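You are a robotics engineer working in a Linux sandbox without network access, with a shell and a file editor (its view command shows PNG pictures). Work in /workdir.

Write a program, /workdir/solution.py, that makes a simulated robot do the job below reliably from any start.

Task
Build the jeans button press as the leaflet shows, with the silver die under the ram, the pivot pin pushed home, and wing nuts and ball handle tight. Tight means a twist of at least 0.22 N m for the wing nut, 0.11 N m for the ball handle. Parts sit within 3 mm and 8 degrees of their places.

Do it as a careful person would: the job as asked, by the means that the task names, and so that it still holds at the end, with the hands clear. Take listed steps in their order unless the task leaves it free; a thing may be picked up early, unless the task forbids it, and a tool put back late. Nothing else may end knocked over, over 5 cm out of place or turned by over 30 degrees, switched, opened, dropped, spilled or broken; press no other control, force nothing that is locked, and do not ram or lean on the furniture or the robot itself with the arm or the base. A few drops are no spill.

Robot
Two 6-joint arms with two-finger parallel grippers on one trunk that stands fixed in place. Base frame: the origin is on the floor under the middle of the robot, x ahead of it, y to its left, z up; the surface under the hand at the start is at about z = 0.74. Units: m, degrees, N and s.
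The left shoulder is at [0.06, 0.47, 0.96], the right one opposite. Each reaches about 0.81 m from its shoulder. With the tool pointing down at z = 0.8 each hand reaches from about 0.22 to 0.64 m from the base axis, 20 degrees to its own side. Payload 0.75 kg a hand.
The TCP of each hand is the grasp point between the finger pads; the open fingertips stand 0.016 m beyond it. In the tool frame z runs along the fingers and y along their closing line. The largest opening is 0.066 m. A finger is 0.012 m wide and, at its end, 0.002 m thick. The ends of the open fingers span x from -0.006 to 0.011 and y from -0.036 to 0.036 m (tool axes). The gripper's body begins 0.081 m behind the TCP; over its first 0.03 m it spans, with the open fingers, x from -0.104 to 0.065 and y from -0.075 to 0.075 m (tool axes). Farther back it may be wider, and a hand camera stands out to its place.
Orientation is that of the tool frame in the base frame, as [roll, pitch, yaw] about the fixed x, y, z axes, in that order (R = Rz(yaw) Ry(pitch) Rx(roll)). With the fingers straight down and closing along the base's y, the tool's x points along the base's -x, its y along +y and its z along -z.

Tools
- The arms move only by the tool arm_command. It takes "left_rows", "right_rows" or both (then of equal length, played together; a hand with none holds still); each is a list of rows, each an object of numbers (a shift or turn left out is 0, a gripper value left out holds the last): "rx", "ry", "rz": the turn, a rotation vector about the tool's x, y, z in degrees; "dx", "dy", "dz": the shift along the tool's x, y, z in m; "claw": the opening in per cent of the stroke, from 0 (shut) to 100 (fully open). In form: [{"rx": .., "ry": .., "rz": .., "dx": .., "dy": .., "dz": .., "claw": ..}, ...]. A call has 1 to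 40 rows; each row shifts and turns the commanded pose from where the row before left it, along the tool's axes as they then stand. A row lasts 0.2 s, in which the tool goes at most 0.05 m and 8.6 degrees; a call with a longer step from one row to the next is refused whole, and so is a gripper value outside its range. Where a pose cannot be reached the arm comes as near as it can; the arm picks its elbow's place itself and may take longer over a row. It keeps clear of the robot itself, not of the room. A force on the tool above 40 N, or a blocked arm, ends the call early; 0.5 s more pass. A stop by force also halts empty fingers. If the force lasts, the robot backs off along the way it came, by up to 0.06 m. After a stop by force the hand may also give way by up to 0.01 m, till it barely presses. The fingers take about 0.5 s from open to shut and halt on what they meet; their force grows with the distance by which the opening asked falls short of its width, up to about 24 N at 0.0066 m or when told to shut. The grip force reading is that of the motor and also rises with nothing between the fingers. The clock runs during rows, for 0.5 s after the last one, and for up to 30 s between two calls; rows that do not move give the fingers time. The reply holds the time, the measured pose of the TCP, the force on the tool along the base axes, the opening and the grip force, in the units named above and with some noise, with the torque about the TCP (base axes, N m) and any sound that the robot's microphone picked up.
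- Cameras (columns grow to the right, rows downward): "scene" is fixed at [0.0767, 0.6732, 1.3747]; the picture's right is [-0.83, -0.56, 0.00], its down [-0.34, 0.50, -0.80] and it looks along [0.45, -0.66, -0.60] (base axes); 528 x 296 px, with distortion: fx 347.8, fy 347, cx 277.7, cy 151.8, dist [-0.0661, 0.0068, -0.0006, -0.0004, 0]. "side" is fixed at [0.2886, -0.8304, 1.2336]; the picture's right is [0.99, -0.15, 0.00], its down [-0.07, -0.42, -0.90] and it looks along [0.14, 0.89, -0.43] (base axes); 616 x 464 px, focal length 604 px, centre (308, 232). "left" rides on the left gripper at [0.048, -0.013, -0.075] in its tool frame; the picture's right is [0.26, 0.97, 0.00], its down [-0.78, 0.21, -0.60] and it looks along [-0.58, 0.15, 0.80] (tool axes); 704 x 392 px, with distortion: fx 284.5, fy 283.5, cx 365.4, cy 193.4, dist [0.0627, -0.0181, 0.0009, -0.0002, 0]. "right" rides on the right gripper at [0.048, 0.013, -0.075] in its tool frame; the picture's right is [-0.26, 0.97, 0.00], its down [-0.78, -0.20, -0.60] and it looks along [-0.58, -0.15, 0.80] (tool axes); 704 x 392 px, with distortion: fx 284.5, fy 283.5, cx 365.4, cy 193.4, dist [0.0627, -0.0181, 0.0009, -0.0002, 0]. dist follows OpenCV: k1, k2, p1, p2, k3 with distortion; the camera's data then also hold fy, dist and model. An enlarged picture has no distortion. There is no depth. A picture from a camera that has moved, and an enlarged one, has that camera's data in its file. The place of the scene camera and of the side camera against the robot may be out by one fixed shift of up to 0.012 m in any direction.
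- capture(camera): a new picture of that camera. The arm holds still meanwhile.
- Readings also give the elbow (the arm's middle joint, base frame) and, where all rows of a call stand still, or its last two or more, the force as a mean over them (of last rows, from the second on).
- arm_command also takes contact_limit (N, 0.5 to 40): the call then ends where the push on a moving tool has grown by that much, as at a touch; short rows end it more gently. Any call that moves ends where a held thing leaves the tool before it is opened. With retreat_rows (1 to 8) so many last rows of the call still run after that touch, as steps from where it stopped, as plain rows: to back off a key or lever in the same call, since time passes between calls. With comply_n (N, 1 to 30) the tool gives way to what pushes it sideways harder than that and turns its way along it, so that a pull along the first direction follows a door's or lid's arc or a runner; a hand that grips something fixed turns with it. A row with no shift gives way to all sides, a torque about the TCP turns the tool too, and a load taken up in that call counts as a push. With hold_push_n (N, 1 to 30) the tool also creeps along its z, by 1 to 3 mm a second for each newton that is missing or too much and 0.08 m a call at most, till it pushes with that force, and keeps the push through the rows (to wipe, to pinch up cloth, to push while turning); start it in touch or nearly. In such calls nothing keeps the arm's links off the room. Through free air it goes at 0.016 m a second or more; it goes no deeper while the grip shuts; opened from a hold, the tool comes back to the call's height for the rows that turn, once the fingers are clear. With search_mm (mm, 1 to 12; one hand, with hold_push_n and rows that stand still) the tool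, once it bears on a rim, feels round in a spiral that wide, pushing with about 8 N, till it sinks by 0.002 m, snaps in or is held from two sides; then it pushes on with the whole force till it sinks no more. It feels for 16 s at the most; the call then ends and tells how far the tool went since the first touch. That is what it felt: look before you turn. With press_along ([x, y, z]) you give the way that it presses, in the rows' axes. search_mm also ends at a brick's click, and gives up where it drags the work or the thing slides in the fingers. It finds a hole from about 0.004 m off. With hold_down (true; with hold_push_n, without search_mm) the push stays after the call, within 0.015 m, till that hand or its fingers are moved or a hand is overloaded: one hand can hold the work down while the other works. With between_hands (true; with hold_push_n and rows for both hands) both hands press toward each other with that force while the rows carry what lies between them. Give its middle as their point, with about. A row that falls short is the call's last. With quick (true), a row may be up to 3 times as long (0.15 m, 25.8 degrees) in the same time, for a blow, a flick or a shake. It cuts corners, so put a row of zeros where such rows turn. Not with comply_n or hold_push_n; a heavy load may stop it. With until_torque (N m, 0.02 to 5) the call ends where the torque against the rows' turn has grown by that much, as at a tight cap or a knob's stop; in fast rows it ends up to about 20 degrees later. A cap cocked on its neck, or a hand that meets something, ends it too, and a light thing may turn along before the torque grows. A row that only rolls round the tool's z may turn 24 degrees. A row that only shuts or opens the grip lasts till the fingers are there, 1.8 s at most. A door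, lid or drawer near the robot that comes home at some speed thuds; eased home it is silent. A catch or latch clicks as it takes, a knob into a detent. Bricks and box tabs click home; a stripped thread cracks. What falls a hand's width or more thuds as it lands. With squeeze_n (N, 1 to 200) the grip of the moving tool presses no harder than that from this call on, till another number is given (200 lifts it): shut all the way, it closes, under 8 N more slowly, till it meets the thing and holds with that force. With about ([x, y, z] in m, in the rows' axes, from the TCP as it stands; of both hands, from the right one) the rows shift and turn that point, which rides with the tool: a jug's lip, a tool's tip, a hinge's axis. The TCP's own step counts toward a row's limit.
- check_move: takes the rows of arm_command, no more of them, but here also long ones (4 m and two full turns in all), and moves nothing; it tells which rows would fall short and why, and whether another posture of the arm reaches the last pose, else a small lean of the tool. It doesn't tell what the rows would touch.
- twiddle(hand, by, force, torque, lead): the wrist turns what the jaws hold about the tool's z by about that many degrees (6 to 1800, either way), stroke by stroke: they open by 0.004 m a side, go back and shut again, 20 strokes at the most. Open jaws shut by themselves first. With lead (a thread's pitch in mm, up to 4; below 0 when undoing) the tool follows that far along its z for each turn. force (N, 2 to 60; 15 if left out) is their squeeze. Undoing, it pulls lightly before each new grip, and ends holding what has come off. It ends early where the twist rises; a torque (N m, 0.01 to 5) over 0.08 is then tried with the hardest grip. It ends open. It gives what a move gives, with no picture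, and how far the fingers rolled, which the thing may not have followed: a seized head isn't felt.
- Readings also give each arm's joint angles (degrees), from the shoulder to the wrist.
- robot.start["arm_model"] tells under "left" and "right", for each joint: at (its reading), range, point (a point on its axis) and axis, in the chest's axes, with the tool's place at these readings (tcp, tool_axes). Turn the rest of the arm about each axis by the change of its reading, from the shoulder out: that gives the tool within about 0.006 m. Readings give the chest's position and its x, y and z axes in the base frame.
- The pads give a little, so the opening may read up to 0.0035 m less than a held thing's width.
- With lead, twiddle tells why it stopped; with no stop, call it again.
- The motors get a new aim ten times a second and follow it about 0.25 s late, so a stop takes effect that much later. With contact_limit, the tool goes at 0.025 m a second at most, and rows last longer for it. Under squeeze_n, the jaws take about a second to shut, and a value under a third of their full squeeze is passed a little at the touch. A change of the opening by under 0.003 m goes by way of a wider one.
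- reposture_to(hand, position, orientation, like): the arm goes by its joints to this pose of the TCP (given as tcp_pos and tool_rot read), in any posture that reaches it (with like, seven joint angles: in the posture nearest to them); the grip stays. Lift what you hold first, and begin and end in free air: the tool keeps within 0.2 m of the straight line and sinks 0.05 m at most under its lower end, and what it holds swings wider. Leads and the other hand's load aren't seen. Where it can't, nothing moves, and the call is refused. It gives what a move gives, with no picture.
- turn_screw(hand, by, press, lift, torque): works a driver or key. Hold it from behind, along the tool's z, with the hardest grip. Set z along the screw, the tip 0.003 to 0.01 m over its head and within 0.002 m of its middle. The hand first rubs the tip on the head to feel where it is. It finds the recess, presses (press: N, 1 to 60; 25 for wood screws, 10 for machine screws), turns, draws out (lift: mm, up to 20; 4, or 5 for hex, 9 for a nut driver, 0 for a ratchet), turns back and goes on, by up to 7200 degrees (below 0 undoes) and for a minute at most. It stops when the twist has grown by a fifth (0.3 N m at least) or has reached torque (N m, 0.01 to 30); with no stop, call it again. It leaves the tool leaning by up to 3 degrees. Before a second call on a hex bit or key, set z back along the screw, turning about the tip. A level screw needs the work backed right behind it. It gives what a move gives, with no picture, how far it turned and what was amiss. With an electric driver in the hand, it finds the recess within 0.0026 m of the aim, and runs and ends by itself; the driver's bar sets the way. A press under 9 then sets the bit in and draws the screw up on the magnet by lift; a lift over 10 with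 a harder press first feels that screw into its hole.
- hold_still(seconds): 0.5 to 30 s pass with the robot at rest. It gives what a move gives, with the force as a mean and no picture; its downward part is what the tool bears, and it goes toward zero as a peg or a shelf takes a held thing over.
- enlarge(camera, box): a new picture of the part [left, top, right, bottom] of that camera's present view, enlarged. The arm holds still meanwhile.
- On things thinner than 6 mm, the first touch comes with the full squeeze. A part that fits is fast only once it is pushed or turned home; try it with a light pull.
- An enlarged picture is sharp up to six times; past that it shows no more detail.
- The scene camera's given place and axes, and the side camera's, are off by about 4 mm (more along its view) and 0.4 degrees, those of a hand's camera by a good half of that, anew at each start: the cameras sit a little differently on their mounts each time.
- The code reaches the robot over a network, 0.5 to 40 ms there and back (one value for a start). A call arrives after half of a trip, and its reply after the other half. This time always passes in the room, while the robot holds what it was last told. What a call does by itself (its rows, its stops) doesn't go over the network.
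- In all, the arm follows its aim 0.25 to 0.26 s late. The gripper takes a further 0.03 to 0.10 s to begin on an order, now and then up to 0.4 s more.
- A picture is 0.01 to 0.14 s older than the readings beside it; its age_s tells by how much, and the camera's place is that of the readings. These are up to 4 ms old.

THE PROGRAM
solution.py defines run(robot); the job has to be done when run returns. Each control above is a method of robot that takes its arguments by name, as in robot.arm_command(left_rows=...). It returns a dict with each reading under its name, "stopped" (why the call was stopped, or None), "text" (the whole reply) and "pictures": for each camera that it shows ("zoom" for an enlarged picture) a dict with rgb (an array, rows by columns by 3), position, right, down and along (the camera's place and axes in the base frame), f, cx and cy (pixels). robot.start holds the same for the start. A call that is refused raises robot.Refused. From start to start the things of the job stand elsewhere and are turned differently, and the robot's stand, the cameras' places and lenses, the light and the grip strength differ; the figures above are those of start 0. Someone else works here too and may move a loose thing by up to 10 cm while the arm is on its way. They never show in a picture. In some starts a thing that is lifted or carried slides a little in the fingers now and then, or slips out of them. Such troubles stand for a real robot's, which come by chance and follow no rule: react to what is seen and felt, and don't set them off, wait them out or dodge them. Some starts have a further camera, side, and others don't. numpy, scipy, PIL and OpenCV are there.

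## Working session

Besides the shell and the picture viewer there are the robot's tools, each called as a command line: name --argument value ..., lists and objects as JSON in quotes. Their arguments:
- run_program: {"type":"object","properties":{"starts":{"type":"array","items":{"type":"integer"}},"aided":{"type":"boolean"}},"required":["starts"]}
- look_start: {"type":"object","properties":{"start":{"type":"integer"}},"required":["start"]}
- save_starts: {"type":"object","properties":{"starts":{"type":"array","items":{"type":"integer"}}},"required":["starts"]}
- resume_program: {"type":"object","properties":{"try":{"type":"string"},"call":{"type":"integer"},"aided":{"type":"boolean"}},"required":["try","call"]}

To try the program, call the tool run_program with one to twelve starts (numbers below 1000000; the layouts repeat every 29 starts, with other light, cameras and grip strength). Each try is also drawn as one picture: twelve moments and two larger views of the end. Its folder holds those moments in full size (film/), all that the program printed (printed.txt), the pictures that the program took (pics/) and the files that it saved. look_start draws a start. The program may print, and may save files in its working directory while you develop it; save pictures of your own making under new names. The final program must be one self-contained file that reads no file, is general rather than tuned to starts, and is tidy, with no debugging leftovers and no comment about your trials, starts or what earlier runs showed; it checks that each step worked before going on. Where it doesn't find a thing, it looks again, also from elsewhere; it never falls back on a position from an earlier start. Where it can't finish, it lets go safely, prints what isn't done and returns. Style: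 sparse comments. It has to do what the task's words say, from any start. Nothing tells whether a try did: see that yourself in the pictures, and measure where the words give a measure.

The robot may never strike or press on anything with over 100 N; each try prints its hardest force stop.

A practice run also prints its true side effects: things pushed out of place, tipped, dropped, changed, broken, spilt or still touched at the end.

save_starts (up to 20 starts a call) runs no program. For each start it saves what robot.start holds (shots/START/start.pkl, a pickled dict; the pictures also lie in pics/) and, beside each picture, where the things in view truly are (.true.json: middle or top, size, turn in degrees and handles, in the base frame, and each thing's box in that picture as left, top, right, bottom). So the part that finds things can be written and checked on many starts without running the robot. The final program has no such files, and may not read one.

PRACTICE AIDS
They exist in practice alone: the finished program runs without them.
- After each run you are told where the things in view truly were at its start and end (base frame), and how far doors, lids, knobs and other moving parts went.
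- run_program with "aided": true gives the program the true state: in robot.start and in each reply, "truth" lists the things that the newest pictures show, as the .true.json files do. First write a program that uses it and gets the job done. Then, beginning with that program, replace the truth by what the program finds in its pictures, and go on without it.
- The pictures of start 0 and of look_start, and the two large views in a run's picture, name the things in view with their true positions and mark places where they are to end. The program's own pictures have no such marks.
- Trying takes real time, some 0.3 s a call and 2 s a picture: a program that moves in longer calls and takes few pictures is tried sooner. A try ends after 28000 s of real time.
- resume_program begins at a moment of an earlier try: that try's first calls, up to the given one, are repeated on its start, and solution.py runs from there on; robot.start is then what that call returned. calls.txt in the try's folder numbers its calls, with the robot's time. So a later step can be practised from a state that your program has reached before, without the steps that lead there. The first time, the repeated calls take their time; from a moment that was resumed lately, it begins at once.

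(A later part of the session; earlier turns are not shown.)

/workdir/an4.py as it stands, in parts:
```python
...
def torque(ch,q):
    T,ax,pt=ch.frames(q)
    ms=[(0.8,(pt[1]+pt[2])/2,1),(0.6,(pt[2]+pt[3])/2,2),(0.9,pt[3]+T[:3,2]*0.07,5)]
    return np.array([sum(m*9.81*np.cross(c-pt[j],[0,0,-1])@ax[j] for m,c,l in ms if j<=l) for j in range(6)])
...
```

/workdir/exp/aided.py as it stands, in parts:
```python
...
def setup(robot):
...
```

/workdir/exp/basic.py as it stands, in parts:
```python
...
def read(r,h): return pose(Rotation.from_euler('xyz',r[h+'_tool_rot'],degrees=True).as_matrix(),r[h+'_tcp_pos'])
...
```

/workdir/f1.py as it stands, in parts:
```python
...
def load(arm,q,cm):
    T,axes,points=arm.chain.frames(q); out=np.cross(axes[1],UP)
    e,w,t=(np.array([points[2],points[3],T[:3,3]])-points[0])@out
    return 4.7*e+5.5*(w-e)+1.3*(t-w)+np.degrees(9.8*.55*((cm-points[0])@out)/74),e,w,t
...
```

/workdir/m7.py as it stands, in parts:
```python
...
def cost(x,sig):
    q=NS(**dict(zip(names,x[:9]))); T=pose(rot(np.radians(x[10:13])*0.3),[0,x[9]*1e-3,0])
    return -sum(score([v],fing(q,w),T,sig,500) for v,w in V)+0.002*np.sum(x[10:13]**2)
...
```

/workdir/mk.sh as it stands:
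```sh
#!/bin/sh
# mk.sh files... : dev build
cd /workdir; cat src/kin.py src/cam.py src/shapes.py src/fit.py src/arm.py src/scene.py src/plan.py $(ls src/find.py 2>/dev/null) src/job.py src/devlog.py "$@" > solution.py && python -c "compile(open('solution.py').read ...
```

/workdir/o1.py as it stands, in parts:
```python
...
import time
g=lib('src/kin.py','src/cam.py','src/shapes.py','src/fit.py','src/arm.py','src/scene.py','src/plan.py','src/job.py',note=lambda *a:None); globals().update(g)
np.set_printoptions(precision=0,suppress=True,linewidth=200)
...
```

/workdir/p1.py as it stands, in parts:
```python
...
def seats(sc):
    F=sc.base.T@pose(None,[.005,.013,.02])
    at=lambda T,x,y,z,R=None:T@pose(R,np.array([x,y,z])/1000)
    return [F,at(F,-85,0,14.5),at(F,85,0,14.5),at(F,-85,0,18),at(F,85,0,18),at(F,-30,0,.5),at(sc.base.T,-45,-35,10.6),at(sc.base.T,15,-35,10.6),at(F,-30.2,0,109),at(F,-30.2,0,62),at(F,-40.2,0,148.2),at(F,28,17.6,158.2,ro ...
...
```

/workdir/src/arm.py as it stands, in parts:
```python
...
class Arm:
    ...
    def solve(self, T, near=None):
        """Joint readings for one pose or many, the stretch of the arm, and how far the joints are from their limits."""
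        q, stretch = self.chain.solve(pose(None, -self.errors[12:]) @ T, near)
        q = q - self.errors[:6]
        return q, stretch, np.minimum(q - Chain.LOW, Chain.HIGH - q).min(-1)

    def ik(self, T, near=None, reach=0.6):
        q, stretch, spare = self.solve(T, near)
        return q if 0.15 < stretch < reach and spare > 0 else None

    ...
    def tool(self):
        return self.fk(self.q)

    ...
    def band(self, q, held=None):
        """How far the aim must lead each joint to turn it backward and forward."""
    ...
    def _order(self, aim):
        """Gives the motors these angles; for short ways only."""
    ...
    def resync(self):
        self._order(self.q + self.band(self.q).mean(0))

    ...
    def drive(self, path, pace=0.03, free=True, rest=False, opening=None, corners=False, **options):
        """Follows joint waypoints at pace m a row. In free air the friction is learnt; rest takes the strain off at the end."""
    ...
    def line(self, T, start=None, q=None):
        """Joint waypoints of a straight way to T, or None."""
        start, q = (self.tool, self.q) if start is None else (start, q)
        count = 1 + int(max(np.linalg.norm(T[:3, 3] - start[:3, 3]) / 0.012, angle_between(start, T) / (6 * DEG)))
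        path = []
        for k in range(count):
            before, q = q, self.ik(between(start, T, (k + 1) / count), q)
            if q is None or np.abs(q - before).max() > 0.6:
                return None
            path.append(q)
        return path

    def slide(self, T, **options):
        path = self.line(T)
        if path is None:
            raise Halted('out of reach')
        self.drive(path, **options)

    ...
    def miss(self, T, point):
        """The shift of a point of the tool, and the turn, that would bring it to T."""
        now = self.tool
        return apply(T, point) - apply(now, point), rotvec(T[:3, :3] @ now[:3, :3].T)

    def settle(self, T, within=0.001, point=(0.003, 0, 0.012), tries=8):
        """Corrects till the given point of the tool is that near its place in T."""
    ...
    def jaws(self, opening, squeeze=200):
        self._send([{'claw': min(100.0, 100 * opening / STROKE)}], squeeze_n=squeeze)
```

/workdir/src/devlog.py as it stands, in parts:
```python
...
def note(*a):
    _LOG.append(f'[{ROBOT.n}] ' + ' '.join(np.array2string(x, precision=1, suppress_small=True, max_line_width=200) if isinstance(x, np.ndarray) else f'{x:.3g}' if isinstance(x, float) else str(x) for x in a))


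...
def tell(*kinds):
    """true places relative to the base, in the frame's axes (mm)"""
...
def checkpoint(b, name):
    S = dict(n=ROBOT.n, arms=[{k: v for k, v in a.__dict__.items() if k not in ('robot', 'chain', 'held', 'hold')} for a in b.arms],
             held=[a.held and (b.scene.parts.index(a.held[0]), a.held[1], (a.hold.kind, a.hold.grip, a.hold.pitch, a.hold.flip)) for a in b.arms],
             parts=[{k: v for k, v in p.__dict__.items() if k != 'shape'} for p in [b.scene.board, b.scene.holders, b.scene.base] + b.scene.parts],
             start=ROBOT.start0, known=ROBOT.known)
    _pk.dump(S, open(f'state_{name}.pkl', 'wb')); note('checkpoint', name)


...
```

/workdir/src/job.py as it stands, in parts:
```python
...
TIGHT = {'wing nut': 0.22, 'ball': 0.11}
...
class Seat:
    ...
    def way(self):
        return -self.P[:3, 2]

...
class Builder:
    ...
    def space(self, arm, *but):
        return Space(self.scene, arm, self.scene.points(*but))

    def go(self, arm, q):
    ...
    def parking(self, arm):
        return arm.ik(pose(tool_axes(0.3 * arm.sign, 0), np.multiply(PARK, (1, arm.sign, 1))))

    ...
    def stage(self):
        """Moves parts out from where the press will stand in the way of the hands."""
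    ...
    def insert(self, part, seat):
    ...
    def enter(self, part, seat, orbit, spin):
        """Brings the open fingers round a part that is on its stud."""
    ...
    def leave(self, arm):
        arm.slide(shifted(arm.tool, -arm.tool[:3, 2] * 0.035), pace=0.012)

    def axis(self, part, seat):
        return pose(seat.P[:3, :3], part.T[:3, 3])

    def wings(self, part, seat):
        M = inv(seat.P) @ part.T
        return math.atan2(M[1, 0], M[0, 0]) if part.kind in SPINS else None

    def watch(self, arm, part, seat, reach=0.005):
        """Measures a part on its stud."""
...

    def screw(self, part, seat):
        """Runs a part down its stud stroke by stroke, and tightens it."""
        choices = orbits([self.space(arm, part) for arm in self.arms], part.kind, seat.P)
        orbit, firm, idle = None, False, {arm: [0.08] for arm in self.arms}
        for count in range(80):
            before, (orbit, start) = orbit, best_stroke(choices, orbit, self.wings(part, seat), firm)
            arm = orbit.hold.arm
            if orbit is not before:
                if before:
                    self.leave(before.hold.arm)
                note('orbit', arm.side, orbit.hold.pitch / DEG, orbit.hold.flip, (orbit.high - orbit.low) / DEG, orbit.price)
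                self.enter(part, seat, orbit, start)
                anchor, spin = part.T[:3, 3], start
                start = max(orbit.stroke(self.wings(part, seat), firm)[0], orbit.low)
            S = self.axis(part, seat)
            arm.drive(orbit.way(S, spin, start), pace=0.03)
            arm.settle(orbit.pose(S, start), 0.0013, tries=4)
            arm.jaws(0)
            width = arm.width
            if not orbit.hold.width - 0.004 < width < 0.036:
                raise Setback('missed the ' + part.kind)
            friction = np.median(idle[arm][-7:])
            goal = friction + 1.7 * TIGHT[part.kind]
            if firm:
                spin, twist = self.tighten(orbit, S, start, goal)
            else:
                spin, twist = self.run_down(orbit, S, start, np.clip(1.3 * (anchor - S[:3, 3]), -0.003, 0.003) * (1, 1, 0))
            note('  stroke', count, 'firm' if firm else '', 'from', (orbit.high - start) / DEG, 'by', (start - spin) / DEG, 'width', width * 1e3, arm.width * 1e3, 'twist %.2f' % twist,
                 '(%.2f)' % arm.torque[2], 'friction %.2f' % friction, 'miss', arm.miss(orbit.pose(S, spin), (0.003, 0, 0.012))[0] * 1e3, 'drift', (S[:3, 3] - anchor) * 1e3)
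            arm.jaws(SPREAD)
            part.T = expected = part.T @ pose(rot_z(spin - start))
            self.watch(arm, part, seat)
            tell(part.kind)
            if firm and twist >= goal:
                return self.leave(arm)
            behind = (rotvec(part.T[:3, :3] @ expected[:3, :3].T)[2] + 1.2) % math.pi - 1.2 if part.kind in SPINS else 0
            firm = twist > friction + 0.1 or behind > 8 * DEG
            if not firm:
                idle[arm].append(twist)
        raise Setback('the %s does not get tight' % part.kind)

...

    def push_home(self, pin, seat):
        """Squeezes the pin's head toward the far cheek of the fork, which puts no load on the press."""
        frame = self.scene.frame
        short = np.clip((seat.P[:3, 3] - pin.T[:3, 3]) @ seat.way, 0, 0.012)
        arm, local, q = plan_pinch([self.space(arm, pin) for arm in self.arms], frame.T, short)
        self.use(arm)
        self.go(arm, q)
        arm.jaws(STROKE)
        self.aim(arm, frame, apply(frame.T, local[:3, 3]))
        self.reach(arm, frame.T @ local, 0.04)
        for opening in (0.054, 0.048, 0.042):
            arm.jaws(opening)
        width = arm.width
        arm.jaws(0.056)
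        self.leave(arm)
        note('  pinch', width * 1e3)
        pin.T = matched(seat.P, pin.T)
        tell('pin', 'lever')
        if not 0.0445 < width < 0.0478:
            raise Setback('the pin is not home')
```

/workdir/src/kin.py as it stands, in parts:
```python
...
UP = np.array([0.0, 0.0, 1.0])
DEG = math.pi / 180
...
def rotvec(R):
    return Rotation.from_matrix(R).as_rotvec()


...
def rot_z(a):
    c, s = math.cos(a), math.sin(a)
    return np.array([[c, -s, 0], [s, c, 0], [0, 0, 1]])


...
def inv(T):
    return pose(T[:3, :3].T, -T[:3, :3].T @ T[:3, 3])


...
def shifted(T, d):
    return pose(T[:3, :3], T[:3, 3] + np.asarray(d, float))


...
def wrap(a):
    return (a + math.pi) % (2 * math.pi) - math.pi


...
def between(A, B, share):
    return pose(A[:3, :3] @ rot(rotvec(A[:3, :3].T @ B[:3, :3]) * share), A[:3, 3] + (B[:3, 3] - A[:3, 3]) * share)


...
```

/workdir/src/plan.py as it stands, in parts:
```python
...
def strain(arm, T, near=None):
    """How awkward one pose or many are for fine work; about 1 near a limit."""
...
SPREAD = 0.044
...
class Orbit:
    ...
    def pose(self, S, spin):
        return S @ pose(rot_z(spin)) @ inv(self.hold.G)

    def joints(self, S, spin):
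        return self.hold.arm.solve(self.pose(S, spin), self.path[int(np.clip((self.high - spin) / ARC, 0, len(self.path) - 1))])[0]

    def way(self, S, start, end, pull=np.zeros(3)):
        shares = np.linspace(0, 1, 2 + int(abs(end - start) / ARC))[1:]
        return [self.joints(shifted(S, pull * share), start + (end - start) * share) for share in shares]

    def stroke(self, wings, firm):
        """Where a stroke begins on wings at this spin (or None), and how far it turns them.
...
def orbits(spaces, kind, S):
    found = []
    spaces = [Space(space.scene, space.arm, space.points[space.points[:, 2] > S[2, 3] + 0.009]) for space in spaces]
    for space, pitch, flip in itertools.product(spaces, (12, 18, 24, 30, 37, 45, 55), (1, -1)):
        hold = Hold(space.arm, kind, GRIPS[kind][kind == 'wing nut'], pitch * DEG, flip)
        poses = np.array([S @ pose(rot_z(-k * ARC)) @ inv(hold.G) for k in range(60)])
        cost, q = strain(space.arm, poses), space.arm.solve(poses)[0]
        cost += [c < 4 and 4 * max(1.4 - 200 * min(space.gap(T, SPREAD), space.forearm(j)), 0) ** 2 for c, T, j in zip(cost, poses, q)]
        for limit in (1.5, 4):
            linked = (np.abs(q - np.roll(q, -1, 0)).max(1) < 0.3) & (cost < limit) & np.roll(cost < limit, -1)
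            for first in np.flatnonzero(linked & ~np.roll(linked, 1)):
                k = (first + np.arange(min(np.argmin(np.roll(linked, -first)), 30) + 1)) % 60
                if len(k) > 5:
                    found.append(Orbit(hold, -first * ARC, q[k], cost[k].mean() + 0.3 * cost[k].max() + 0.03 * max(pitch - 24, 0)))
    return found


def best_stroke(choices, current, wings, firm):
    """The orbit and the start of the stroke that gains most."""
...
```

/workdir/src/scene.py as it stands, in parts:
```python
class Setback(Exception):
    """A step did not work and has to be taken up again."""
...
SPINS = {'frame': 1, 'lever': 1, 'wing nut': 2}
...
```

View /workdir/runs/033_start7/film.png

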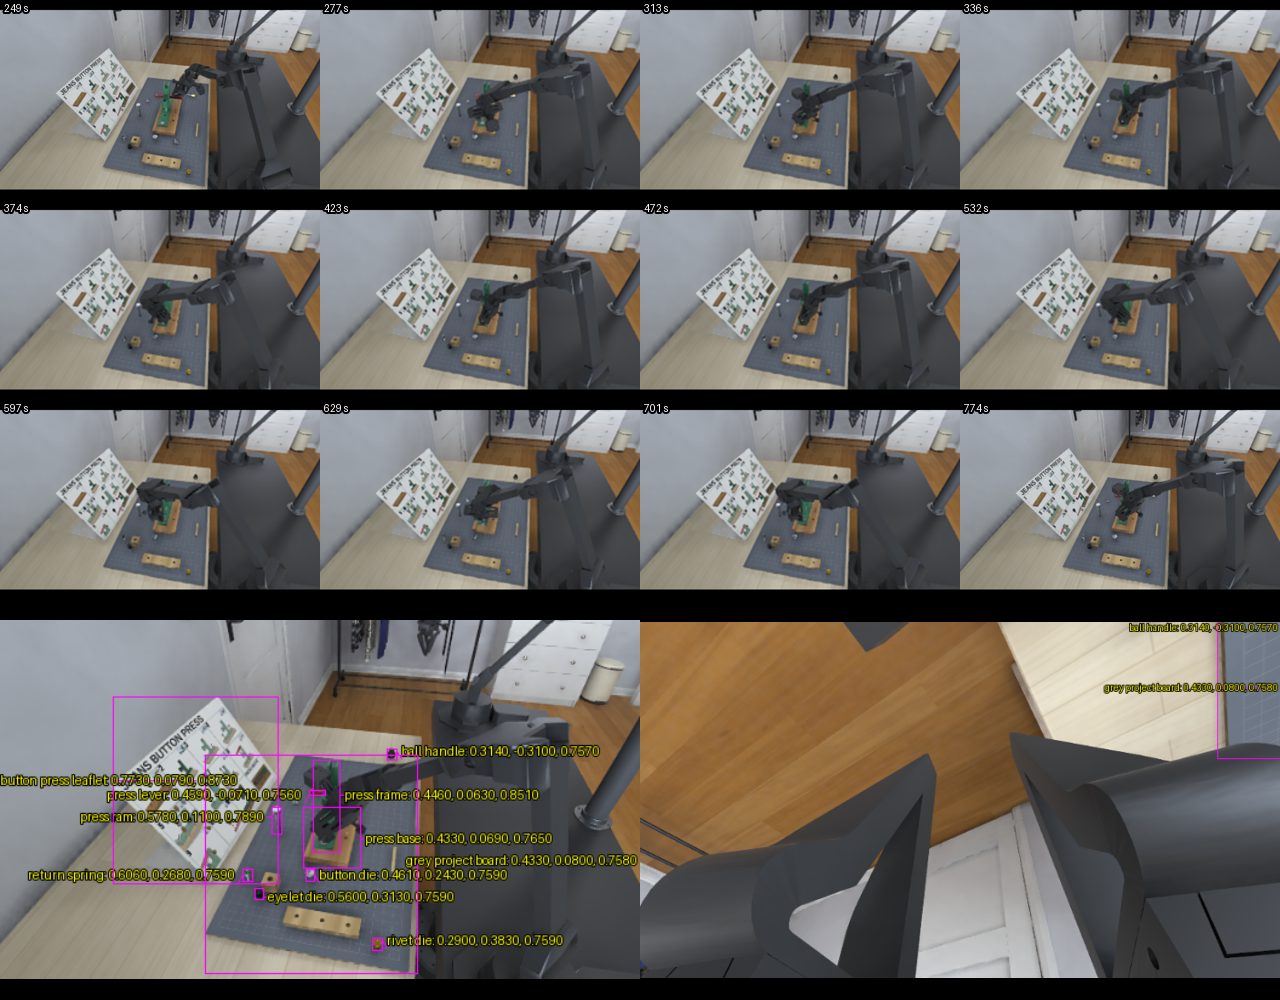

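```bash
cd /workdir && ls runs/033_start7 runs/033_start7/film; cat runs/033_start7/printed.txt | head; python -c "
import json,glob
f=glob.glob('shots/7/**/*.true.json',recursive=True)[0]
d=json.load(open(f)); print(type(d)); print(json.dumps(d)[:1500])"
```

```text
runs/033_start7:
calls.txt
film
film.png
log.pkl
notes.txt
pics
printed.txt
solution.py
stash.pkl
state_3.pkl

runs/033_start7/film:
00_249s.png
01_277s.png
02_313s.png
03_336s.png
04_374s.png
05_423s.png
06_472s.png
07_532s.png
08_597s.png
09_629s.png
10_701s.png
11_774s.png
<class 'dict'>
{"time_s": 0.0, "things": [{"name": "press frame", "centre": [0.475, -0.242, 0.831], "size": [0.2, 0.048, 0.17], "yaw": 151.0, "tilt": 0, "foot_top_z": [0.746, 0.916], "box": [278, 185, 337, 250]}, {"name": "washer", "centre": [0.272, 0.175, 0.755], "size": [0.018, 0.018, 0.002], "yaw": -90.0, "tilt": 0, "foot_top_z": [0.754, 0.756]}, {"name": "button die", "centre": [0.46, 0.243, 0.759], "size": [0.022, 0.022, 0.026], "yaw": -143.0, "tilt": 0, "foot_top_z": [0.746, 0.771], "box": [255, 290, 265, 302]}, {"name": "rivet die", "centre": [0.289, 0.383, 0.759], "size": [0.018, 0.018, 0.026], "yaw": 171.0, "tilt": 0, "foot_top_z": [0.746, 0.771], "box": [313, 323, 322, 337]}, {"name": "eyelet die", "centre": [0.559, 0.313, 0.759], "size": [0.018, 0.018, 0.026], "yaw": 77.0, "tilt": 0, "foot_top_z": [0.746, 0.771], "box": [203, 297, 212, 310]}, {"name": "return spring", "centre": [0.605, 0.268, 0.759], "size": [0.019, 0.019, 0.026], "yaw": -88.0, "tilt": 0, "foot_top_z": [0.746, 0.772], "box": [192, 288, 201, 300]}, {"name": "press ram", "centre": [0.577, 0.11, 0.789], "size": [0.022, 0.022, 0.086], "yaw": 12.0, "tilt": 0, "foot_top_z": [0.746, 0.832], "box": [227, 244, 236, 278]}, {"name": "press lever", "centre": [0.458, -0.071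, 0.756], "size": [0.164, 0.012, 0.02], "yaw": -178.0, "tilt": 0, "foot_top_z": [0.746, 0.766], "box": [268, 251, 327, 262]}, {"name": "pivot pin", "centre": [0.328, -0.11, 0.754], "size": [0.018, 0.016, 0.05], "yaw": -90.0, "tilt": 90, "foot_top_z": [0.746
```

```bash
cd /workdir && python - <<'E'
s=open('src/job.py').read()
a=s.index("    def screw("); b=s.index("    def push_home(")
s=s[:a]+'''    def screw(self, part, seat):
        """Runs a part down its stud stroke by stroke, and tightens it."""
        choices = orbits([self.space(arm, part) for arm in self.arms], part.kind, seat.P)
        orbit, firm, idle = None, False, {arm: [0.08] for arm in self.arms}
        for count in range(80):
            before, (orbit, start) = orbit, best_stroke(choices, orbit, self.wings(part, seat), firm)
            arm = orbit.hold.arm
            if orbit is not before:
                if before:
                    self.leave(before.hold.arm)
                note('orbit', arm.side, orbit.hold.pitch / DEG, orbit.hold.flip, (orbit.high - orbit.low) / DEG, orbit.price)
                self.enter(part, seat, orbit, start)
                spin, start = start, max(orbit.stroke(self.wings(part, seat), firm)[0], orbit.low)
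            last = self.axis(part, seat)
            arm.drive(orbit.way(last, spin, start), pace=0.03)
            self.watch(arm, part, seat)
            S = self.axis(part, seat)
            arm.settle(orbit.pose(S, start), 0.0013, tries=4)
            arm.jaws(0, 200 if firm or part.kind == 'ball' else 8)
            width = arm.width
            if not orbit.hold.width - 0.004 < width < 0.036:
                raise Setback('missed the ' + part.kind)
            friction = np.median(idle[arm][-7:])
            goal = friction + 1.7 * TIGHT[part.kind]
            if firm:
                spin, twist = self.tighten(orbit, S, start, goal)
            else:
                spin, twist = self.run_down(orbit, S, start, (last - S)[:3, 3] * (1, 1, 0))
            note('  stroke', count, 'firm' if firm else '', 'from', (orbit.high - start) / DEG, 'by', (start - spin) / DEG, 'width', width * 1e3, arm.width * 1e3, 'twist %.2f' % twist,
                 '(%.2f)' % arm.torque[2], 'friction %.2f' % friction, 'miss', arm.miss(orbit.pose(S, spin), (0.003, 0, 0.012))[0] * 1e3, 'skew', (last - S)[:3, 3] * 1e3)
            arm.jaws(SPREAD)
            part.T = expected = part.T @ pose(rot_z(spin - start))
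            self.watch(arm, part, seat)
            tell(part.kind)
            if firm and twist >= goal:
                return self.leave(arm)
            behind = (rotvec(part.T[:3, :3] @ expected[:3, :3].T)[2] + 1.2) % math.pi - 1.2 if part.kind in SPINS else 0
            firm = twist > friction + 0.11 or behind > 40 * DEG
            if not firm:
                idle[arm].append(twist)
        raise Setback('the %s does not get tight' % part.kind)

    def run_down(self, orbit, S, start, skew):
        """One quick stroke, at whose end the arm sees the axis shifted by skew; returns the spin and the twist at its end."""
        arm = orbit.hold.arm
        try:
            arm.drive(orbit.way(S, start, orbit.low, skew), pace=0.02, free=False, until_torque=0.15)
        except Halted:
            arm.resync()
            M = inv(S) @ arm.tool @ orbit.hold.G
            return start + wrap(math.atan2(M[1, 0], M[0, 0]) - start + 1.5) - 1.5, 1.0
        return orbit.low, arm.twist

    def tighten(self, orbit, S, spin, goal):
        """One slow stroke that ends at the twist asked for, or where the fingers begin to slip off."""
        arm, twists, width = orbit.hold.arm, [0.0], 0.0
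        while spin > orbit.low and len(twists) < (30 if max(twists[-3:]) > 0.16 else 12):
            before, spin = orbit.joints(S, spin), spin - 3 * DEG
            q = orbit.joints(S, spin)
            low, high = arm.band(q)
            arm._order(q + np.where(q > before, high, low))
            twists.append(arm.twist)
            width = max(width, arm.width)
            if min(twists[-2:]) >= goal or arm.width < width - 0.0007:
                break
        note('  twists', ' '.join('%.2f' % t for t in twists[1:]))
        return spin, min(twists[-2:])

'''+s[b:]
open('src/job.py','w').write(s)
s=open('src/plan.py').read()
s=s.replace("pull=np.zeros(3)","skew=np.zeros(3)").replace("shifted(S, pull * share)","shifted(S, skew * share)")
s=s.replace('''        cost, q = strain(space.arm, poses), space.arm.solve(poses)[0]
''','''        cost, (q, stretch, spare) = strain(space.arm, poses), space.arm.solve(poses)
        _, far, left = space.arm.solve(poses @ pose(None, (0, 0, -0.035)))
        cost[(stretch > 0.587) | (far > 0.594) | (np.minimum(spare, left) < 4 * DEG)] = np.inf
''')
open('src/plan.py','w').write(s)
s=open('src/arm.py').read()
s=s.replace("self.ik(between(start, T, (k + 1) / count), q)","self.ik(between(start, T, (k + 1) / count), q, 0.604)")
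open('src/arm.py','w').write(s)
E
cat o1.py
```

```text
from tools import *
import time
g=lib('src/kin.py','src/cam.py','src/shapes.py','src/fit.py','src/arm.py','src/scene.py','src/plan.py','src/job.py',note=lambda *a:None); globals().update(g)
np.set_printoptions(precision=0,suppress=True,linewidth=200)
st=pickle.load(open('shots/0/start.pkl','rb'))
for bx,by in [(.479,-.02),(.529,-.07),(.479,.03),(.479,.13),(.479,-.12),(.529,.03),(.529,.13),(.529,-.12),(.429,.08),(.429,-.12)]:
    b=Builder(Fake(st)); sc=b.scene
    sc.base.T=pose(rot_z(-np.pi/2),[bx,by,BOARD_Z]); sc.board.T=sc.holders.T=pose(None,[bx+.003,by,BOARD_Z])
    sc.frame.T=b.seats[0].P
    for k in (3,4,12):
        if k==12:
            for j in range(5,12): sc.parts[j].T=b.seats[j].P
        spaces=[b.space(a) for a in b.arms]; t=time.time()
        kind=sc.parts[k].kind
        os_=orbits(spaces,kind,b.seats[k].P); t=time.time()-t
        w=0.3; cur=None; n=sw=0; tot=0; used=[]
        try:
          while tot<2150*DEG:
            o,start=best_stroke(os_,cur,w if k<12 else None,False)
            gain=o.stroke(w if k<12 else None,False)[1]
            sw+=o is not cur; cur=o; n+=1; w-=gain; tot+=gain
            if o not in used: used.append(o)
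          firm=[round(max([-1]+[o.stroke(a*DEG,True)[1] for o in os_])/DEG) for a in range(0,180,20)] if k<12 else ''
        except Exception as e: print(bx,by,k,e,len(os_)); continue
        print(bx,by,k,len(os_),'strokes',n,'switches',sw,[(o.hold.arm.side[0],round(o.hold.pitch/DEG),o.hold.flip,round((o.high-o.low)/DEG),round(o.price,1).item()) for o in used],firm,'%.1fs'%t)
```

```bash
cd /workdir && python o1.py | cut -c1-200
```

```text
0.479 -0.02 3 37 strokes 19 switches 1 [('l', 30, -1, 108, 0.7)] [48, 25, 45, 50, 50, 50, 50, 50, 48] 0.2s
0.479 -0.02 4 25 strokes 25 switches 2 [('r', 30, 1, 84, 0.7), ('r', 24, 1, 90, 1.5)] [36, 37, 50, 50, 50, 50, 50, 31, 36] 0.2s
0.479 -0.02 12 48 strokes 15 switches 1 [('l', 37, -1, 150, 0.9)]  0.1s
0.529 -0.07 3 25 strokes 24 switches 1 [('l', 37, -1, 90, 2.0)] [-57, -5, 15, 35, 50, 50, 50, 50, 50] 0.1s
0.529 -0.07 4 22 strokes 30 switches 1 [('r', 24, 1, 84, 1.1)] [30, 43, 50, 50, 50, 50, 11, 30, 30] 0.2s
0.529 -0.07 12 26 strokes 23 switches 1 [('l', 45, -1, 96, 1.2)]  0.1s
0.479 0.03 3 37 strokes 18 switches 2 [('l', 18, -1, 120, 0.8), ('l', 30, -1, 132, 1.2)] [36, 49, 50, 50, 50, 50, 50, 50, 36] 0.2s
0.479 0.03 4 30 strokes 36 switches 3 [('r', 24, 1, 66, 0.6), ('r', 45, -1, 42, 2.8)] [42, 42, 50, 50, 50, 50, 11, 31, 42] 0.2s
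0.479 0.03 12 46 strokes 12 switches 1 [('l', 18, -1, 180, 0.4)]  0.1s
0.479 0.13 3 28 strokes 13 switches 1 [('l', 24, -1, 156, 1.5)] [50, 50, 50, 50, 50, 50, 50, 50, 33] 0.3s
0.479 0.13 4 27 strokes 30 switches 1 [('r', 37, -1, 84, 2.1)] [50, 50, 50, 50, 42, -9, 11, 30, 42] 0.2s
0.479 0.13 12 44 strokes 12 switches 1 [('l', 24, -1, 180, 0.2)]  0.1s
0.479 -0.12 3 33 strokes 30 switches 1 [('l', 37, -1, 84, 1.3)] [48, 1, 21, 41, 50, 50, 50, 50, 48] 0.2s
0.479 -0.12 4 22 strokes 18 switches 1 [('r', 24, 1, 126, 1.8)] [48, 49, 50, 50, 50, 50, 50, 50, 39] 0.3s
0.479 -0.12 12 48 strokes 19 switches 1 [('r', 45, -1, 114, 1.2)]  0.1s
0.529 0.03 3 34 strokes 24 switches 1 [('l', 30, -1, 96, 0.6)] [42, 19, 39, 50, 50, 50, 50, 50, 42] 0.1s
0.529 0.03 4 28 strokes 49 switches 25 [('r', 37, 1, 54, 1.2), ('r', 45, -1, 30, 1.6)] [36, 37, 50, 50, 50, -9, 11, 31, 36] 0.1s
0.529 0.03 12 46 strokes 15 switches 1 [('l', 37, -1, 144, 0.9)]  0.1s
0.529 0.13 3 28 strokes 18 switches 1 [('l', 18, -1, 126, 0.8)] [35, 50, 50, 50, 50, 50, 50, 50, 15] 0.2s
0.529 0.13 4 no way to turn the part 5
0.529 0.13 12 46 strokes 12 switches 1 [('l', 24, -1, 180, 0.3)]  0.1s
0.529 -0.12 3 9 strokes 50 switches 24 [('r', 55, -1, 30, 1.7), ('l', 37, -1, 36, 2.2), ('r', 55, -1, 36, 3.0)] [36, -11, 9, 29, 31, 36, 36, 36, 36] 0.1s
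0.529 -0.12 4 22 strokes 24 switches 1 [('r', 30, 1, 96, 0.9)] [42, 49, 50, 50, 50, 50, 50, 19, 39] 0.2s
0.529 -0.12 12 28 strokes 26 switches 1 [('r', 45, -1, 84, 1.3)]  0.1s
0.429 0.08 3 31 strokes 13 switches 1 [('l', 24, -1, 156, 1.4)] [50, 50, 50, 50, 50, 50, 50, 50, 39] 0.3s
0.429 0.08 4 33 strokes 36 switches 1 [('r', 30, 1, 66, 0.8)] [48, 48, 45, 50, 50, 50, 11, 31, 48] 0.4s
0.429 0.08 12 42 strokes 12 switches 1 [('l', 12, -1, 180, 0.1)]  0.1s
0.429 -0.12 3 51 strokes 24 switches 1 [('l', 30, -1, 96, 0.9)] [50, 19, 39, 50, 50, 50, 50, 50, 50] 0.3s
0.429 -0.12 4 22 strokes 19 switches 1 [('r', 30, 1, 120, 0.8)] [50, 50, 50, 50, 50, 50, 50, 50, 39] 0.3s
0.429 -0.12 12 74 strokes 16 switches 1 [('r', 37, -1, 138, 1.0)]  0.1s
```

```bash
cd /workdir && cat > exp/e26.py <<'E'


def mount(b, k):
    part, seat = b.scene.parts[k], b.seats[k]
    if part.T is None: return
    note('=====', part.kind, ROBOT.clock)
    b.insert(part, seat)
    if part.kind in TIGHT:
        checkpoint(b, f'{k}in'); b.screw(part, seat)
    if part.kind == 'pin':
        checkpoint(b, f'{k}in'); b.push_home(part, seat)
    checkpoint(b, str(k))


def main(robot):
    b = setup(robot); sc = b.scene
    checkpoint(b, 'survey')
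    lost = [p for p in sc.parts[1:3] if p.T is None]
    for p in lost:
        o = sc.parts[1].T; p.T = shifted(o, (0, -0.05 if o[1, 3] > sc.board.T[1, 3] + .07 else 0.05, 0))
    for k in [-1] + list(range(13)):
        try:
            mount(b, k) if k >= 0 else b.stage()
        except Exception:
            note('FAILED', k, _tb.format_exc()[-500:]); print('FAILED', k, _tb.format_exc().splitlines()[-1][:80])
            if k in (0, 9, 10): return
            for a in b.arms:
                if a.parked: continue
                a.resync()
                if a.held:
                    a.slide(shifted(a.tool, UP * 0.04), pace=0.01); p = a.held[0]
                    b.go(a, b.parking(a)); a.jaws(0.06); a.held = None; p.T = None
                else:
                    a.jaws(a.width + 0.01); a.slide(shifted(a.tool, -a.tool[:3, 2] * 0.03), pace=0.01)
    for a in b.arms: b.go(a, b.parking(a))
E
./mk.sh exp/aided.py exp/e26.py
```

```text
(no output)
```

run_program --starts '[0,1,2,3,4,6,10,12]' --aided true

```text
start 0: the program ran to its end; ended at 1773 s after 1240 calls; force stops 0; side effects: press nut1 on the floor; picture: runs/034_start0/film.png
truly, at the start (base frame, m): press frame middle [0.456, -0.292, 0.831], turned 91.0 degrees; washer middle [0.322, 0.075, 0.755], turned -90.0 degrees; washer middle [0.322, 0.025, 0.755], turned -90.0 degrees; button die middle [0.568, 0.231, 0.759], turned 135.0 degrees; rivet die middle [0.408, 0.153, 0.759], turned 6.0 degrees; eyelet die middle [0.286, -0.073, 0.759], turned -98.0 degrees; return spring middle [0.535, 0.317, 0.759], turned 120.0 degrees; press ram middle [0.35, 0.357, 0.783], turned 77.0 degrees; press lever middle [0.614, -0.109, 0.756], turned -105.0 degrees; pivot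 pin middle [0.378, -0.21, 0.754], turned -90.0 degrees; wing nut middle [0.329, 0.139, 0.755], turned 107.0 degrees; wing nut middle [0.581, 0.037, 0.755], turned 42.0 degrees; ball handle middle [0.613, -0.348, 0.763], turned 122.0 degrees; press base middle [0.479, -0.02, 0.765], turned -90.0 degrees; grey project board middle [0.482, -0.02, 0.758], turned -90.0 degrees
truly, at the end (base frame, m): press frame middle [0.487, -0.023, 0.851], turned -89.0 degrees; washer middle [0.485, 0.061, 0.777], turned 90.0 degrees; washer middle [0.489, -0.108, 0.777], turned -140.0 degrees; button die middle [0.486, 0.006, 0.779], turned -132.0 degrees; rivet die middle [0.438, 0.026, 0.769], turned -164.0 degrees; eyelet die middle [0.44, -0.034, 0.769], turned 122.0 degrees; return spring middle [0.486, 0.007, 0.889], turned -143.0 degrees; press ram middle [0.487, 0.007, 0.871], turned -141.0 degrees; press lever middle [0.493, 0.032, 0.924], turned -94.0 degrees; pivot pin middle [0.552, -0.244, 0.754], turned 175.0 degrees; wing nut middle [0.486, 0.061, 0.787], turned -164.0 degrees; wing nut middle [0.914, -0.767, 0.007], turned 7.0 degrees; ball handle middle [0.499, 0.104, 0.939], turned -109.0 degrees
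FAILED 4 <run_path>.Setback: the wing nut does not go in
FAILED 11 <run_path>.Setback: the pin is not home

start 1: the program ran to its end; ended at 2092 s after 1477 calls; force stops 0; side effects: none; picture: runs/034_start1/film.png
truly, at the start (base frame, m): press frame middle [0.491, -0.358, 0.831], turned 162.0 degrees; washer middle [0.372, 0.025, 0.755], turned -90.0 degrees; washer middle [0.372, -0.025, 0.755], turned -90.0 degrees; button die middle [0.413, 0.17, 0.759], turned -73.0 degrees; rivet die middle [0.342, 0.127, 0.759], turned -137.0 degrees; eyelet die middle [0.339, 0.063, 0.759], turned 146.0 degrees; return spring middle [0.588, 0.08, 0.759], turned -1.0 degrees; press ram middle [0.663, 0.195, 0.789], turned -29.0 degrees; press lever middle [0.647, -0.057, 0.756], turned -67.0 degrees; pivot pin middle [0.428, -0.26, 0.754], turned -90.0 degrees; wing nut middle [0.396, -0.211, 0.755], turned -163.0 degrees; wing nut middle [0.441, 0.0, 0.755], turned -74.0 degrees; ball handle middle [0.581, -0.247, 0.763], turned 165.0 degrees; press base middle [0.529, -0.07, 0.765], turned -90.0 degrees; grey project board middle [0.532, -0.07, 0.758], turned -90.0 degrees
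truly, at the end (base frame, m): press frame middle [0.537, -0.075, 0.851], turned -89.0 degrees; washer middle [0.535, 0.01, 0.777], turned -26.0 degrees; washer middle [0.539, -0.159, 0.777], turned -118.0 degrees; button die middle [0.536, -0.045, 0.779], turned 25.0 degrees; rivet die middle [0.488, -0.026, 0.769], turned 62.0 degrees; eyelet die middle [0.489, -0.085, 0.769], turned 30.0 degrees; return spring middle [0.537, -0.045, 0.889], turned -5.0 degrees; press ram middle [0.537, -0.045, 0.871], turned -36.0 degrees; press lever middle [0.539, -0.035, 0.924], turned -91.0 degrees; pivot pin middle [0.529, -0.104, 0.924], turned -86.0 degrees; wing nut middle [0.367, -0.259, 0.755], turned 158.0 degrees; wing nut middle [0.534, 0.011, 0.791], turned 105.0 degrees; ball handle middle [0.54, 0.037, 0.939], turned 136.0 degrees
FAILED 3 <run_path>.Setback: the wing nut does not get tight
FAILED 4 <run_path>.Setback: the wing nut is not where it was

start 2: the program ran to its end; ended at 941 s after 701 calls; force stops 1, the hardest at 40 N; side effects: press nut1 on the floor; picture: runs/034_start2/film.png
truly, at the start (base frame, m): press frame middle [0.593, -0.29, 0.831], turned 164.0 degrees; washer middle [0.322, 0.125, 0.755], turned -90.0 degrees; washer middle [0.322, 0.075, 0.755], turned -90.0 degrees; button die middle [0.504, 0.226, 0.759], turned 164.0 degrees; rivet die middle [0.329, 0.285, 0.759], turned -59.0 degrees; eyelet die middle [0.278, 0.059, 0.759], turned 173.0 degrees; return spring middle [0.565, 0.152, 0.759], turned -71.0 degrees; press ram middle [0.57, -0.096, 0.789], turned 41.0 degrees; press lever middle [0.384, 0.028, 0.756], turned -90.0 degrees; pivot pin middle [0.378, -0.16, 0.754], turned -90.0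 degrees; wing nut middle [0.351, 0.209, 0.755], turned 70.0 degrees; wing nut middle [0.306, -0.248, 0.755], turned 68.0 degrees; ball handle middle [0.317, -0.303, 0.763], turned -42.0 degrees; press base middle [0.479, 0.03, 0.765], turned -90.0 degrees; grey project board middle [0.482, 0.03, 0.758], turned -90.0 degrees
truly, at the end (base frame, m): press frame middle [0.495, 0.025, 0.851], turned -91.0 degrees; washer middle [0.495, 0.11, 0.777], turned 118.0 degrees; washer middle [0.494, -0.06, 0.777], turned -99.0 degrees; button die middle [0.495, 0.055, 0.779], turned -90.0 degrees; rivet die middle [0.447, 0.075, 0.769], turned 164.0 degrees; eyelet die middle [0.446, 0.015, 0.769], turned 15.0 degrees; return spring middle [0.495, 0.055, 0.889], turned -13.0 degrees; press ram middle [0.495, 0.055, 0.871], turned -29.0 degrees; press lever middle [0.564, 0.137, 0.752], turned -69.0 degrees; pivot pin middle [0.477, -0.002, 0.923], turned -98.0 degrees; wing nut middle [0.495, 0.11, 0.791], turned 20.0 degrees; wing nut middle [0.721, -0.646, 0.007], turned 87.0 degrees; ball handle middle [0.405, 0.441, 0.755], turned -18.0 degrees
FAILED 3 <run_path>.Halted: stopped in row 1 (left hand): the held thing left the tool; t
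FAILED 4 <run_path>.Halted: stopped (right hand): the force on the tool passed its limit 
FAILED 12 <run_path>.Setback: the ball is not on its stud

start 3: the program ran to its end; ended at 1353 s after 1046 calls; force stops 0; side effects: press nut1 on the floor; picture: runs/034_start3/film.png
truly, at the start (base frame, m): press frame middle [0.547, -0.111, 0.831], turned 170.0 degrees; washer middle [0.322, 0.225, 0.755], turned -90.0 degrees; washer middle [0.322, 0.175, 0.755], turned -90.0 degrees; button die middle [0.595, 0.118, 0.759], turned -76.0 degrees; rivet die middle [0.293, 0.295, 0.759], turned 71.0 degrees; eyelet die middle [0.554, 0.432, 0.759], turned -85.0 degrees; return spring middle [0.274, 0.176, 0.759], turned 129.0 degrees; press ram middle [0.415, 0.302, 0.789], turned 3.0 degrees; press lever middle [0.384, 0.128, 0.756], turned -90.0 degrees; pivot pin middle [0.378, -0.06, 0.754], turned -90.0 degrees; wing nut middle [0.285, -0.044, 0.755], turned 63.0 degrees; wing nut middle [0.496, -0.262, 0.749], turned 80.0 degrees; ball handle middle [0.285, -0.123, 0.763], turned 103.0 degrees; press base middle [0.479, 0.13, 0.765], turned -90.0 degrees; grey project board middle [0.482, 0.13, 0.758], turned -90.0 degrees
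truly, at the end (base frame, m): press frame middle [0.491, 0.121, 0.851], turned -95.0 degrees; washer middle [0.318, 0.223, 0.755], turned -90.0 degrees; washer middle [0.316, 0.179, 0.753], turned -81.0 degrees; button die middle [0.494, 0.151, 0.779], turned 11.0 degrees; rivet die middle [0.448, 0.176, 0.769], turned -81.0 degrees; eyelet die middle [0.442, 0.115, 0.769], turned 72.0 degrees; return spring middle [0.495, 0.151, 0.889], turned -95.0 degrees; press ram middle [0.494, 0.151, 0.871], turned -175.0 degrees; press lever middle [0.495, 0.162, 0.924], turned -95.0 degrees; pivot pin middle [0.383, 0.081, 0.754], turned -62.0 degrees; wing nut middle [0.498, 0.206, 0.785], turned -97.0 degrees; wing nut middle [-0.279, -0.321, 0.007], turned 134.0 degrees; ball handle middle [0.502, 0.234, 0.945], turned 48.0 degrees
FAILED 1 <run_path>.Setback: missed the washer
FAILED 2 <run_path>.Setback: missed the washer
FAILED 4 <run_path>.Setback: the wing nut does not go in
FAILED 11 <run_path>.Setback: the pin is not home
FAILED 12 <run_path>.Halted: out of reach

start 4: the program ran to its end; ended at 799 s after 519 calls; force stops 0; side effects: none; picture: runs/034_start4/film.png
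truly, at the start (base frame, m): press frame middle [0.58, -0.312, 0.831], turned -165.0 degrees; washer middle [0.322, -0.025, 0.755], turned -90.0 degrees; washer middle [0.322, -0.075, 0.755], turned -90.0 degrees; button die middle [0.286, 0.006, 0.759], turned -108.0 degrees; rivet die middle [0.342, -0.11, 0.759], turned 119.0 degrees; eyelet die middle [0.559, 0.041, 0.759], turned -8.0 degrees; return spring middle [0.448, 0.067, 0.759], turned 140.0 degrees; press ram middle [0.656, -0.01, 0.789], turned 79.0 degrees; press lever middle [0.604, -0.112, 0.756], turned 124.0 degrees; pivot pin middle [0.378, -0.31, 0.754], turned -90.0 degrees; wing nut middle [0.438, -0.338, 0.755], turned -20.0 degrees; wing nut middle [0.331, -0.516, 0.749], turned -27.0 degrees; ball handle middle [0.373, -0.364, 0.763], turned -155.0 degrees; press base middle [0.479, -0.12, 0.765], turned -90.0 degrees; grey project board middle [0.482, -0.12, 0.758], turned -90.0 degrees
truly, at the end (base frame, m): press frame middle [0.495, -0.126, 0.851], turned -92.0 degrees; washer middle [0.496, -0.042, 0.777], turned -174.0 degrees; washer middle [0.492, -0.211, 0.777], turned -122.0 degrees; button die middle [0.495, -0.096, 0.779], turned 150.0 degrees; rivet die middle [0.447, -0.075, 0.769], turned 58.0 degrees; eyelet die middle [0.446, -0.135, 0.769], turned -76.0 degrees; return spring middle [0.537, 0.067, 0.759], turned 153.0 degrees; press ram middle [0.656, -0.01, 0.789], turned 79.0 degrees; press lever middle [0.311, -0.261, 0.756], turned 80.0 degrees; pivot pin middle [0.378, -0.31, 0.754], turned -90.0 degrees; wing nut middle [0.497, -0.042, 0.793], turned 141.0 degrees; wing nut middle [0.493, -0.211, 0.791], turned -174.0 degrees; ball handle middle [0.373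, -0.364, 0.763], turned -154.0 degrees; button press leaflet middle [0.807, -0.11, 0.873], turned -88.0 degrees; grey project board middle [0.482, -0.12, 0.758], turned -90.0 degrees; press base middle [0.482, -0.121, 0.765], turned -91.0 degrees
FAILED 3 <run_path>.Setback: the wing nut is not on its stud
FAILED 4 <run_path>.Halted: stopped in row 1 (right hand): the held thing left the tool; 
FAILED 8 <run_path>.Setback: the spring is not where it was
FAILED 9 IndexError: list index out of range

start 6: the program ran to its end; ended at 1414 s after 997 calls; force stops 0; side effects: none; picture: runs/034_start6/film.png
truly, at the start (base frame, m): press frame middle [0.633, -0.218, 0.831], turned 99.0 degrees; washer middle [0.372, 0.125, 0.755], turned -90.0 degrees; washer middle [0.372, 0.075, 0.755], turned -90.0 degrees; button die middle [0.388, 0.393, 0.751], turned 180.0 degrees; rivet die middle [0.525, 0.24, 0.759], turned -104.0 degrees; eyelet die middle [0.659, 0.278, 0.759], turned 78.0 degrees; return spring middle [0.376, 0.291, 0.759], turned 113.0 degrees; press ram middle [0.33, 0.251, 0.789], turned -64.0 degrees; press lever middle [0.448, 0.104, 0.756], turned -92.0 degrees; pivot pin middle [0.428, -0.16, 0.754], turned -90.0 degrees; wing nut middle [0.344, -0.144, 0.755], turned 96.0 degrees; wing nut middle [0.547, -0.381, 0.749], turned -101.0 degrees; ball handle middle [0.538, -0.163, 0.763], turned 39.0 degrees; press base middle [0.529, 0.03, 0.765], turned -90.0 degrees; grey project board middle [0.532, 0.03, 0.758], turned -90.0 degrees
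truly, at the end (base frame, m): press frame middle [0.529, 0.02, 0.851], turned -93.0 degrees; washer middle [0.532, 0.105, 0.777], turned 90.0 degrees; washer middle [0.432, 0.051, 0.747], turned -67.0 degrees; button die middle [0.388, 0.393, 0.751], turned 180.0 degrees; rivet die middle [0.482, 0.073, 0.769], turned -106.0 degrees; eyelet die middle [0.48, 0.012, 0.769], turned 103.0 degrees; return spring middle [0.53, 0.049, 0.889], turned -62.0 degrees; press ram middle [0.53, 0.05, 0.871], turned 85.0 degrees; press lever middle [0.531, 0.057, 0.924], turned -93.0 degrees; pivot pin middle [0.509, -0.008, 0.923], turned -96.0 degrees; wing nut middle [0.532, 0.105, 0.787], turned 107.0 degrees; wing nut middle [0.525, -0.065, 0.794], turned -3.0 degrees; ball handle middle [0.545, 0.169, 0.761], turned -98.0 degrees
FAILED 2 <run_path>.Halted: stopped in row 23 (right hand): the held thing left the tool;
FAILED 4 <run_path>.Halted: stopped (right hand): the held thing left the tool; the comma
FAILED 5 <run_path>.Setback: the silver die is not where it was
FAILED 11 <run_path>.Setback: the pin is not home
FAILED 12 <run_path>.Setback: the ball is not on its stud

start 10: the program ran to its end; ended at 2212 s after 1599 calls; force stops 2, the hardest at 45 N; side effects: press spring on the floor; press ram is still touched; press frame is still touched; picture: runs/034_start10/film.png
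truly, at the start (base frame, m): press frame middle [0.609, -0.122, 0.831], turned 71.0 degrees; washer middle [0.322, 0.125, 0.755], turned -90.0 degrees; washer middle [0.322, 0.075, 0.755], turned -90.0 degrees; button die middle [0.28, 0.294, 0.759], turned -145.0 degrees; rivet die middle [0.586, 0.157, 0.759], turned 179.0 degrees; eyelet die middle [0.466, 0.183, 0.759], turned -21.0 degrees; return spring middle [0.413, 0.34, 0.759], turned 52.0 degrees; press ram middle [0.617, 0.324, 0.789], turned -112.0 degrees; press lever middle [0.384, 0.028, 0.756], turned -90.0 degrees; pivot pin middle [0.378, -0.16, 0.754], turned -90.0 degrees; wing nut middle [0.294, 0.223, 0.755], turned 168.0 degrees; wing nut middle [0.468, -0.147, 0.755], turned 175.0 degrees; ball handle middle [0.572, -0.368, 0.757], turned 104.0 degrees; press base middle [0.479, 0.03, 0.765], turned -90.0 degrees; grey project board middle [0.482, 0.03, 0.758], turned -90.0 degrees
truly, at the end (base frame, m): press frame middle [0.495, 0.027, 0.852], turned -87.0 degrees; washer middle [0.489, 0.112, 0.778], turned 94.0 degrees; washer middle [0.498, -0.058, 0.778], turned -104.0 degrees; button die middle [0.492, 0.056, 0.78], turned 78.0 degrees; rivet die middle [0.442, 0.075, 0.77], turned -163.0 degrees; eyelet die middle [0.445, 0.02, 0.779], turned 91.0 degrees; return spring middle [-0.215, 0.384, 0.01], turned 106.0 degrees; press ram middle [0.551, 0.153, 0.798], turned 155.0 degrees; press lever middle [0.385, 0.029, 0.756], turned -90.0 degrees; pivot pin middle [0.379, -0.159, 0.754], turned -90.0 degrees; wing nut middle [0.489, 0.112, 0.789], turned -118.0 degrees; wing nut middle [0.498, -0.057, 0.788], turned 45.0 degrees; ball handle middle [0.572, -0.368, 0.757],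 turned 104.0 degrees; grey project board middle [0.483, 0.031, 0.758], turned -90.0 degrees; press base middle [0.48, 0.032, 0.766], turned -87.0 degrees; button press leaflet middle [0.824, -0.013, 0.873], turned -93.0 degrees
FAILED 3 <run_path>.Setback: the wing nut is not on its stud
FAILED 4 <run_path>.Setback: the wing nut does not get tight
FAILED 8 <run_path>.Halted: stopped in row 16 (left hand): the force on the tool passed i
FAILED 9 <run_path>.Halted: stopped in row 15 (left hand): the force on the tool passed i

start 12: the program ran to its end; ended at 1087 s after 771 calls; force stops 0; side effects: none; picture: runs/034_start12/film.png
truly, at the start (base frame, m): press frame middle [0.419, -0.25, 0.83], turned 76.0 degrees; washer middle [0.322, 0.225, 0.755], turned -90.0 degrees; washer middle [0.322, 0.175, 0.755], turned -90.0 degrees; button die middle [0.669, 0.274, 0.759], turned -168.0 degrees; rivet die middle [0.356, 0.246, 0.759], turned -63.0 degrees; eyelet die middle [0.346, 0.399, 0.759], turned 1.0 degrees; return spring middle [0.278, 0.17, 0.759], turned -155.0 degrees; press ram middle [0.411, 0.452, 0.789], turned 113.0 degrees; press lever middle [0.592, 0.182, 0.756], turned -119.0 degrees; pivot pin middle [0.378, -0.06, 0.754], turned -90.0 degrees; wing nut middle [0.372, 0.133, 0.755], turned 6.0 degrees; wing nut middle [0.438, 0.343, 0.755], turned -7.0 degrees; ball handle middle [0.288, -0.127, 0.763], turned 71.0 degrees; press base middle [0.479, 0.13, 0.765], turned -90.0 degrees; grey project board middle [0.482, 0.13, 0.758], turned -90.0 degrees
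truly, at the end (base frame, m): press frame middle [0.514, 0.092, 0.851], turned -90.0 degrees; washer middle [0.513, 0.177, 0.777], turned 121.0 degrees; washer middle [0.514, 0.008, 0.777], turned 176.0 degrees; button die middle [0.474, 0.137, 0.777], turned -39.0 degrees; rivet die middle [0.426, 0.192, 0.755], turned -175.0 degrees; eyelet die middle [0.435, 0.108, 0.759], turned -144.0 degrees; return spring middle [0.437, 0.192, 0.77], turned 180.0 degrees; press ram middle [0.445, 0.171, 0.772], turned 37.0 degrees; press lever middle [0.598, 0.182, 0.756], turned -115.0 degrees; pivot pin middle [0.379, -0.061, 0.754], turned -90.0 degrees; wing nut middle [0.467, 0.04, 0.772], turned -94.0 degrees; wing nut middle [0.514, 0.178, 0.787], turned -135.0 degrees; ball handle middle [0.289, -0.128, 0.763], turned 71.0 degrees; grey project board middle [0.484, 0.129, 0.758], turned -90.0 degrees; press base middle [0.501, 0.098, 0.765], turned -90.0 degrees; button press leaflet middle [0.82, 0.208, 0.873], turned -85.0 degrees
FAILED 3 <run_path>.Setback: the wing nut is not on its stud
FAILED 4 <run_path>.Setback: the wing nut is not on its stud
FAILED 10 <run_path>.Setback: the lever is not where it was
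```

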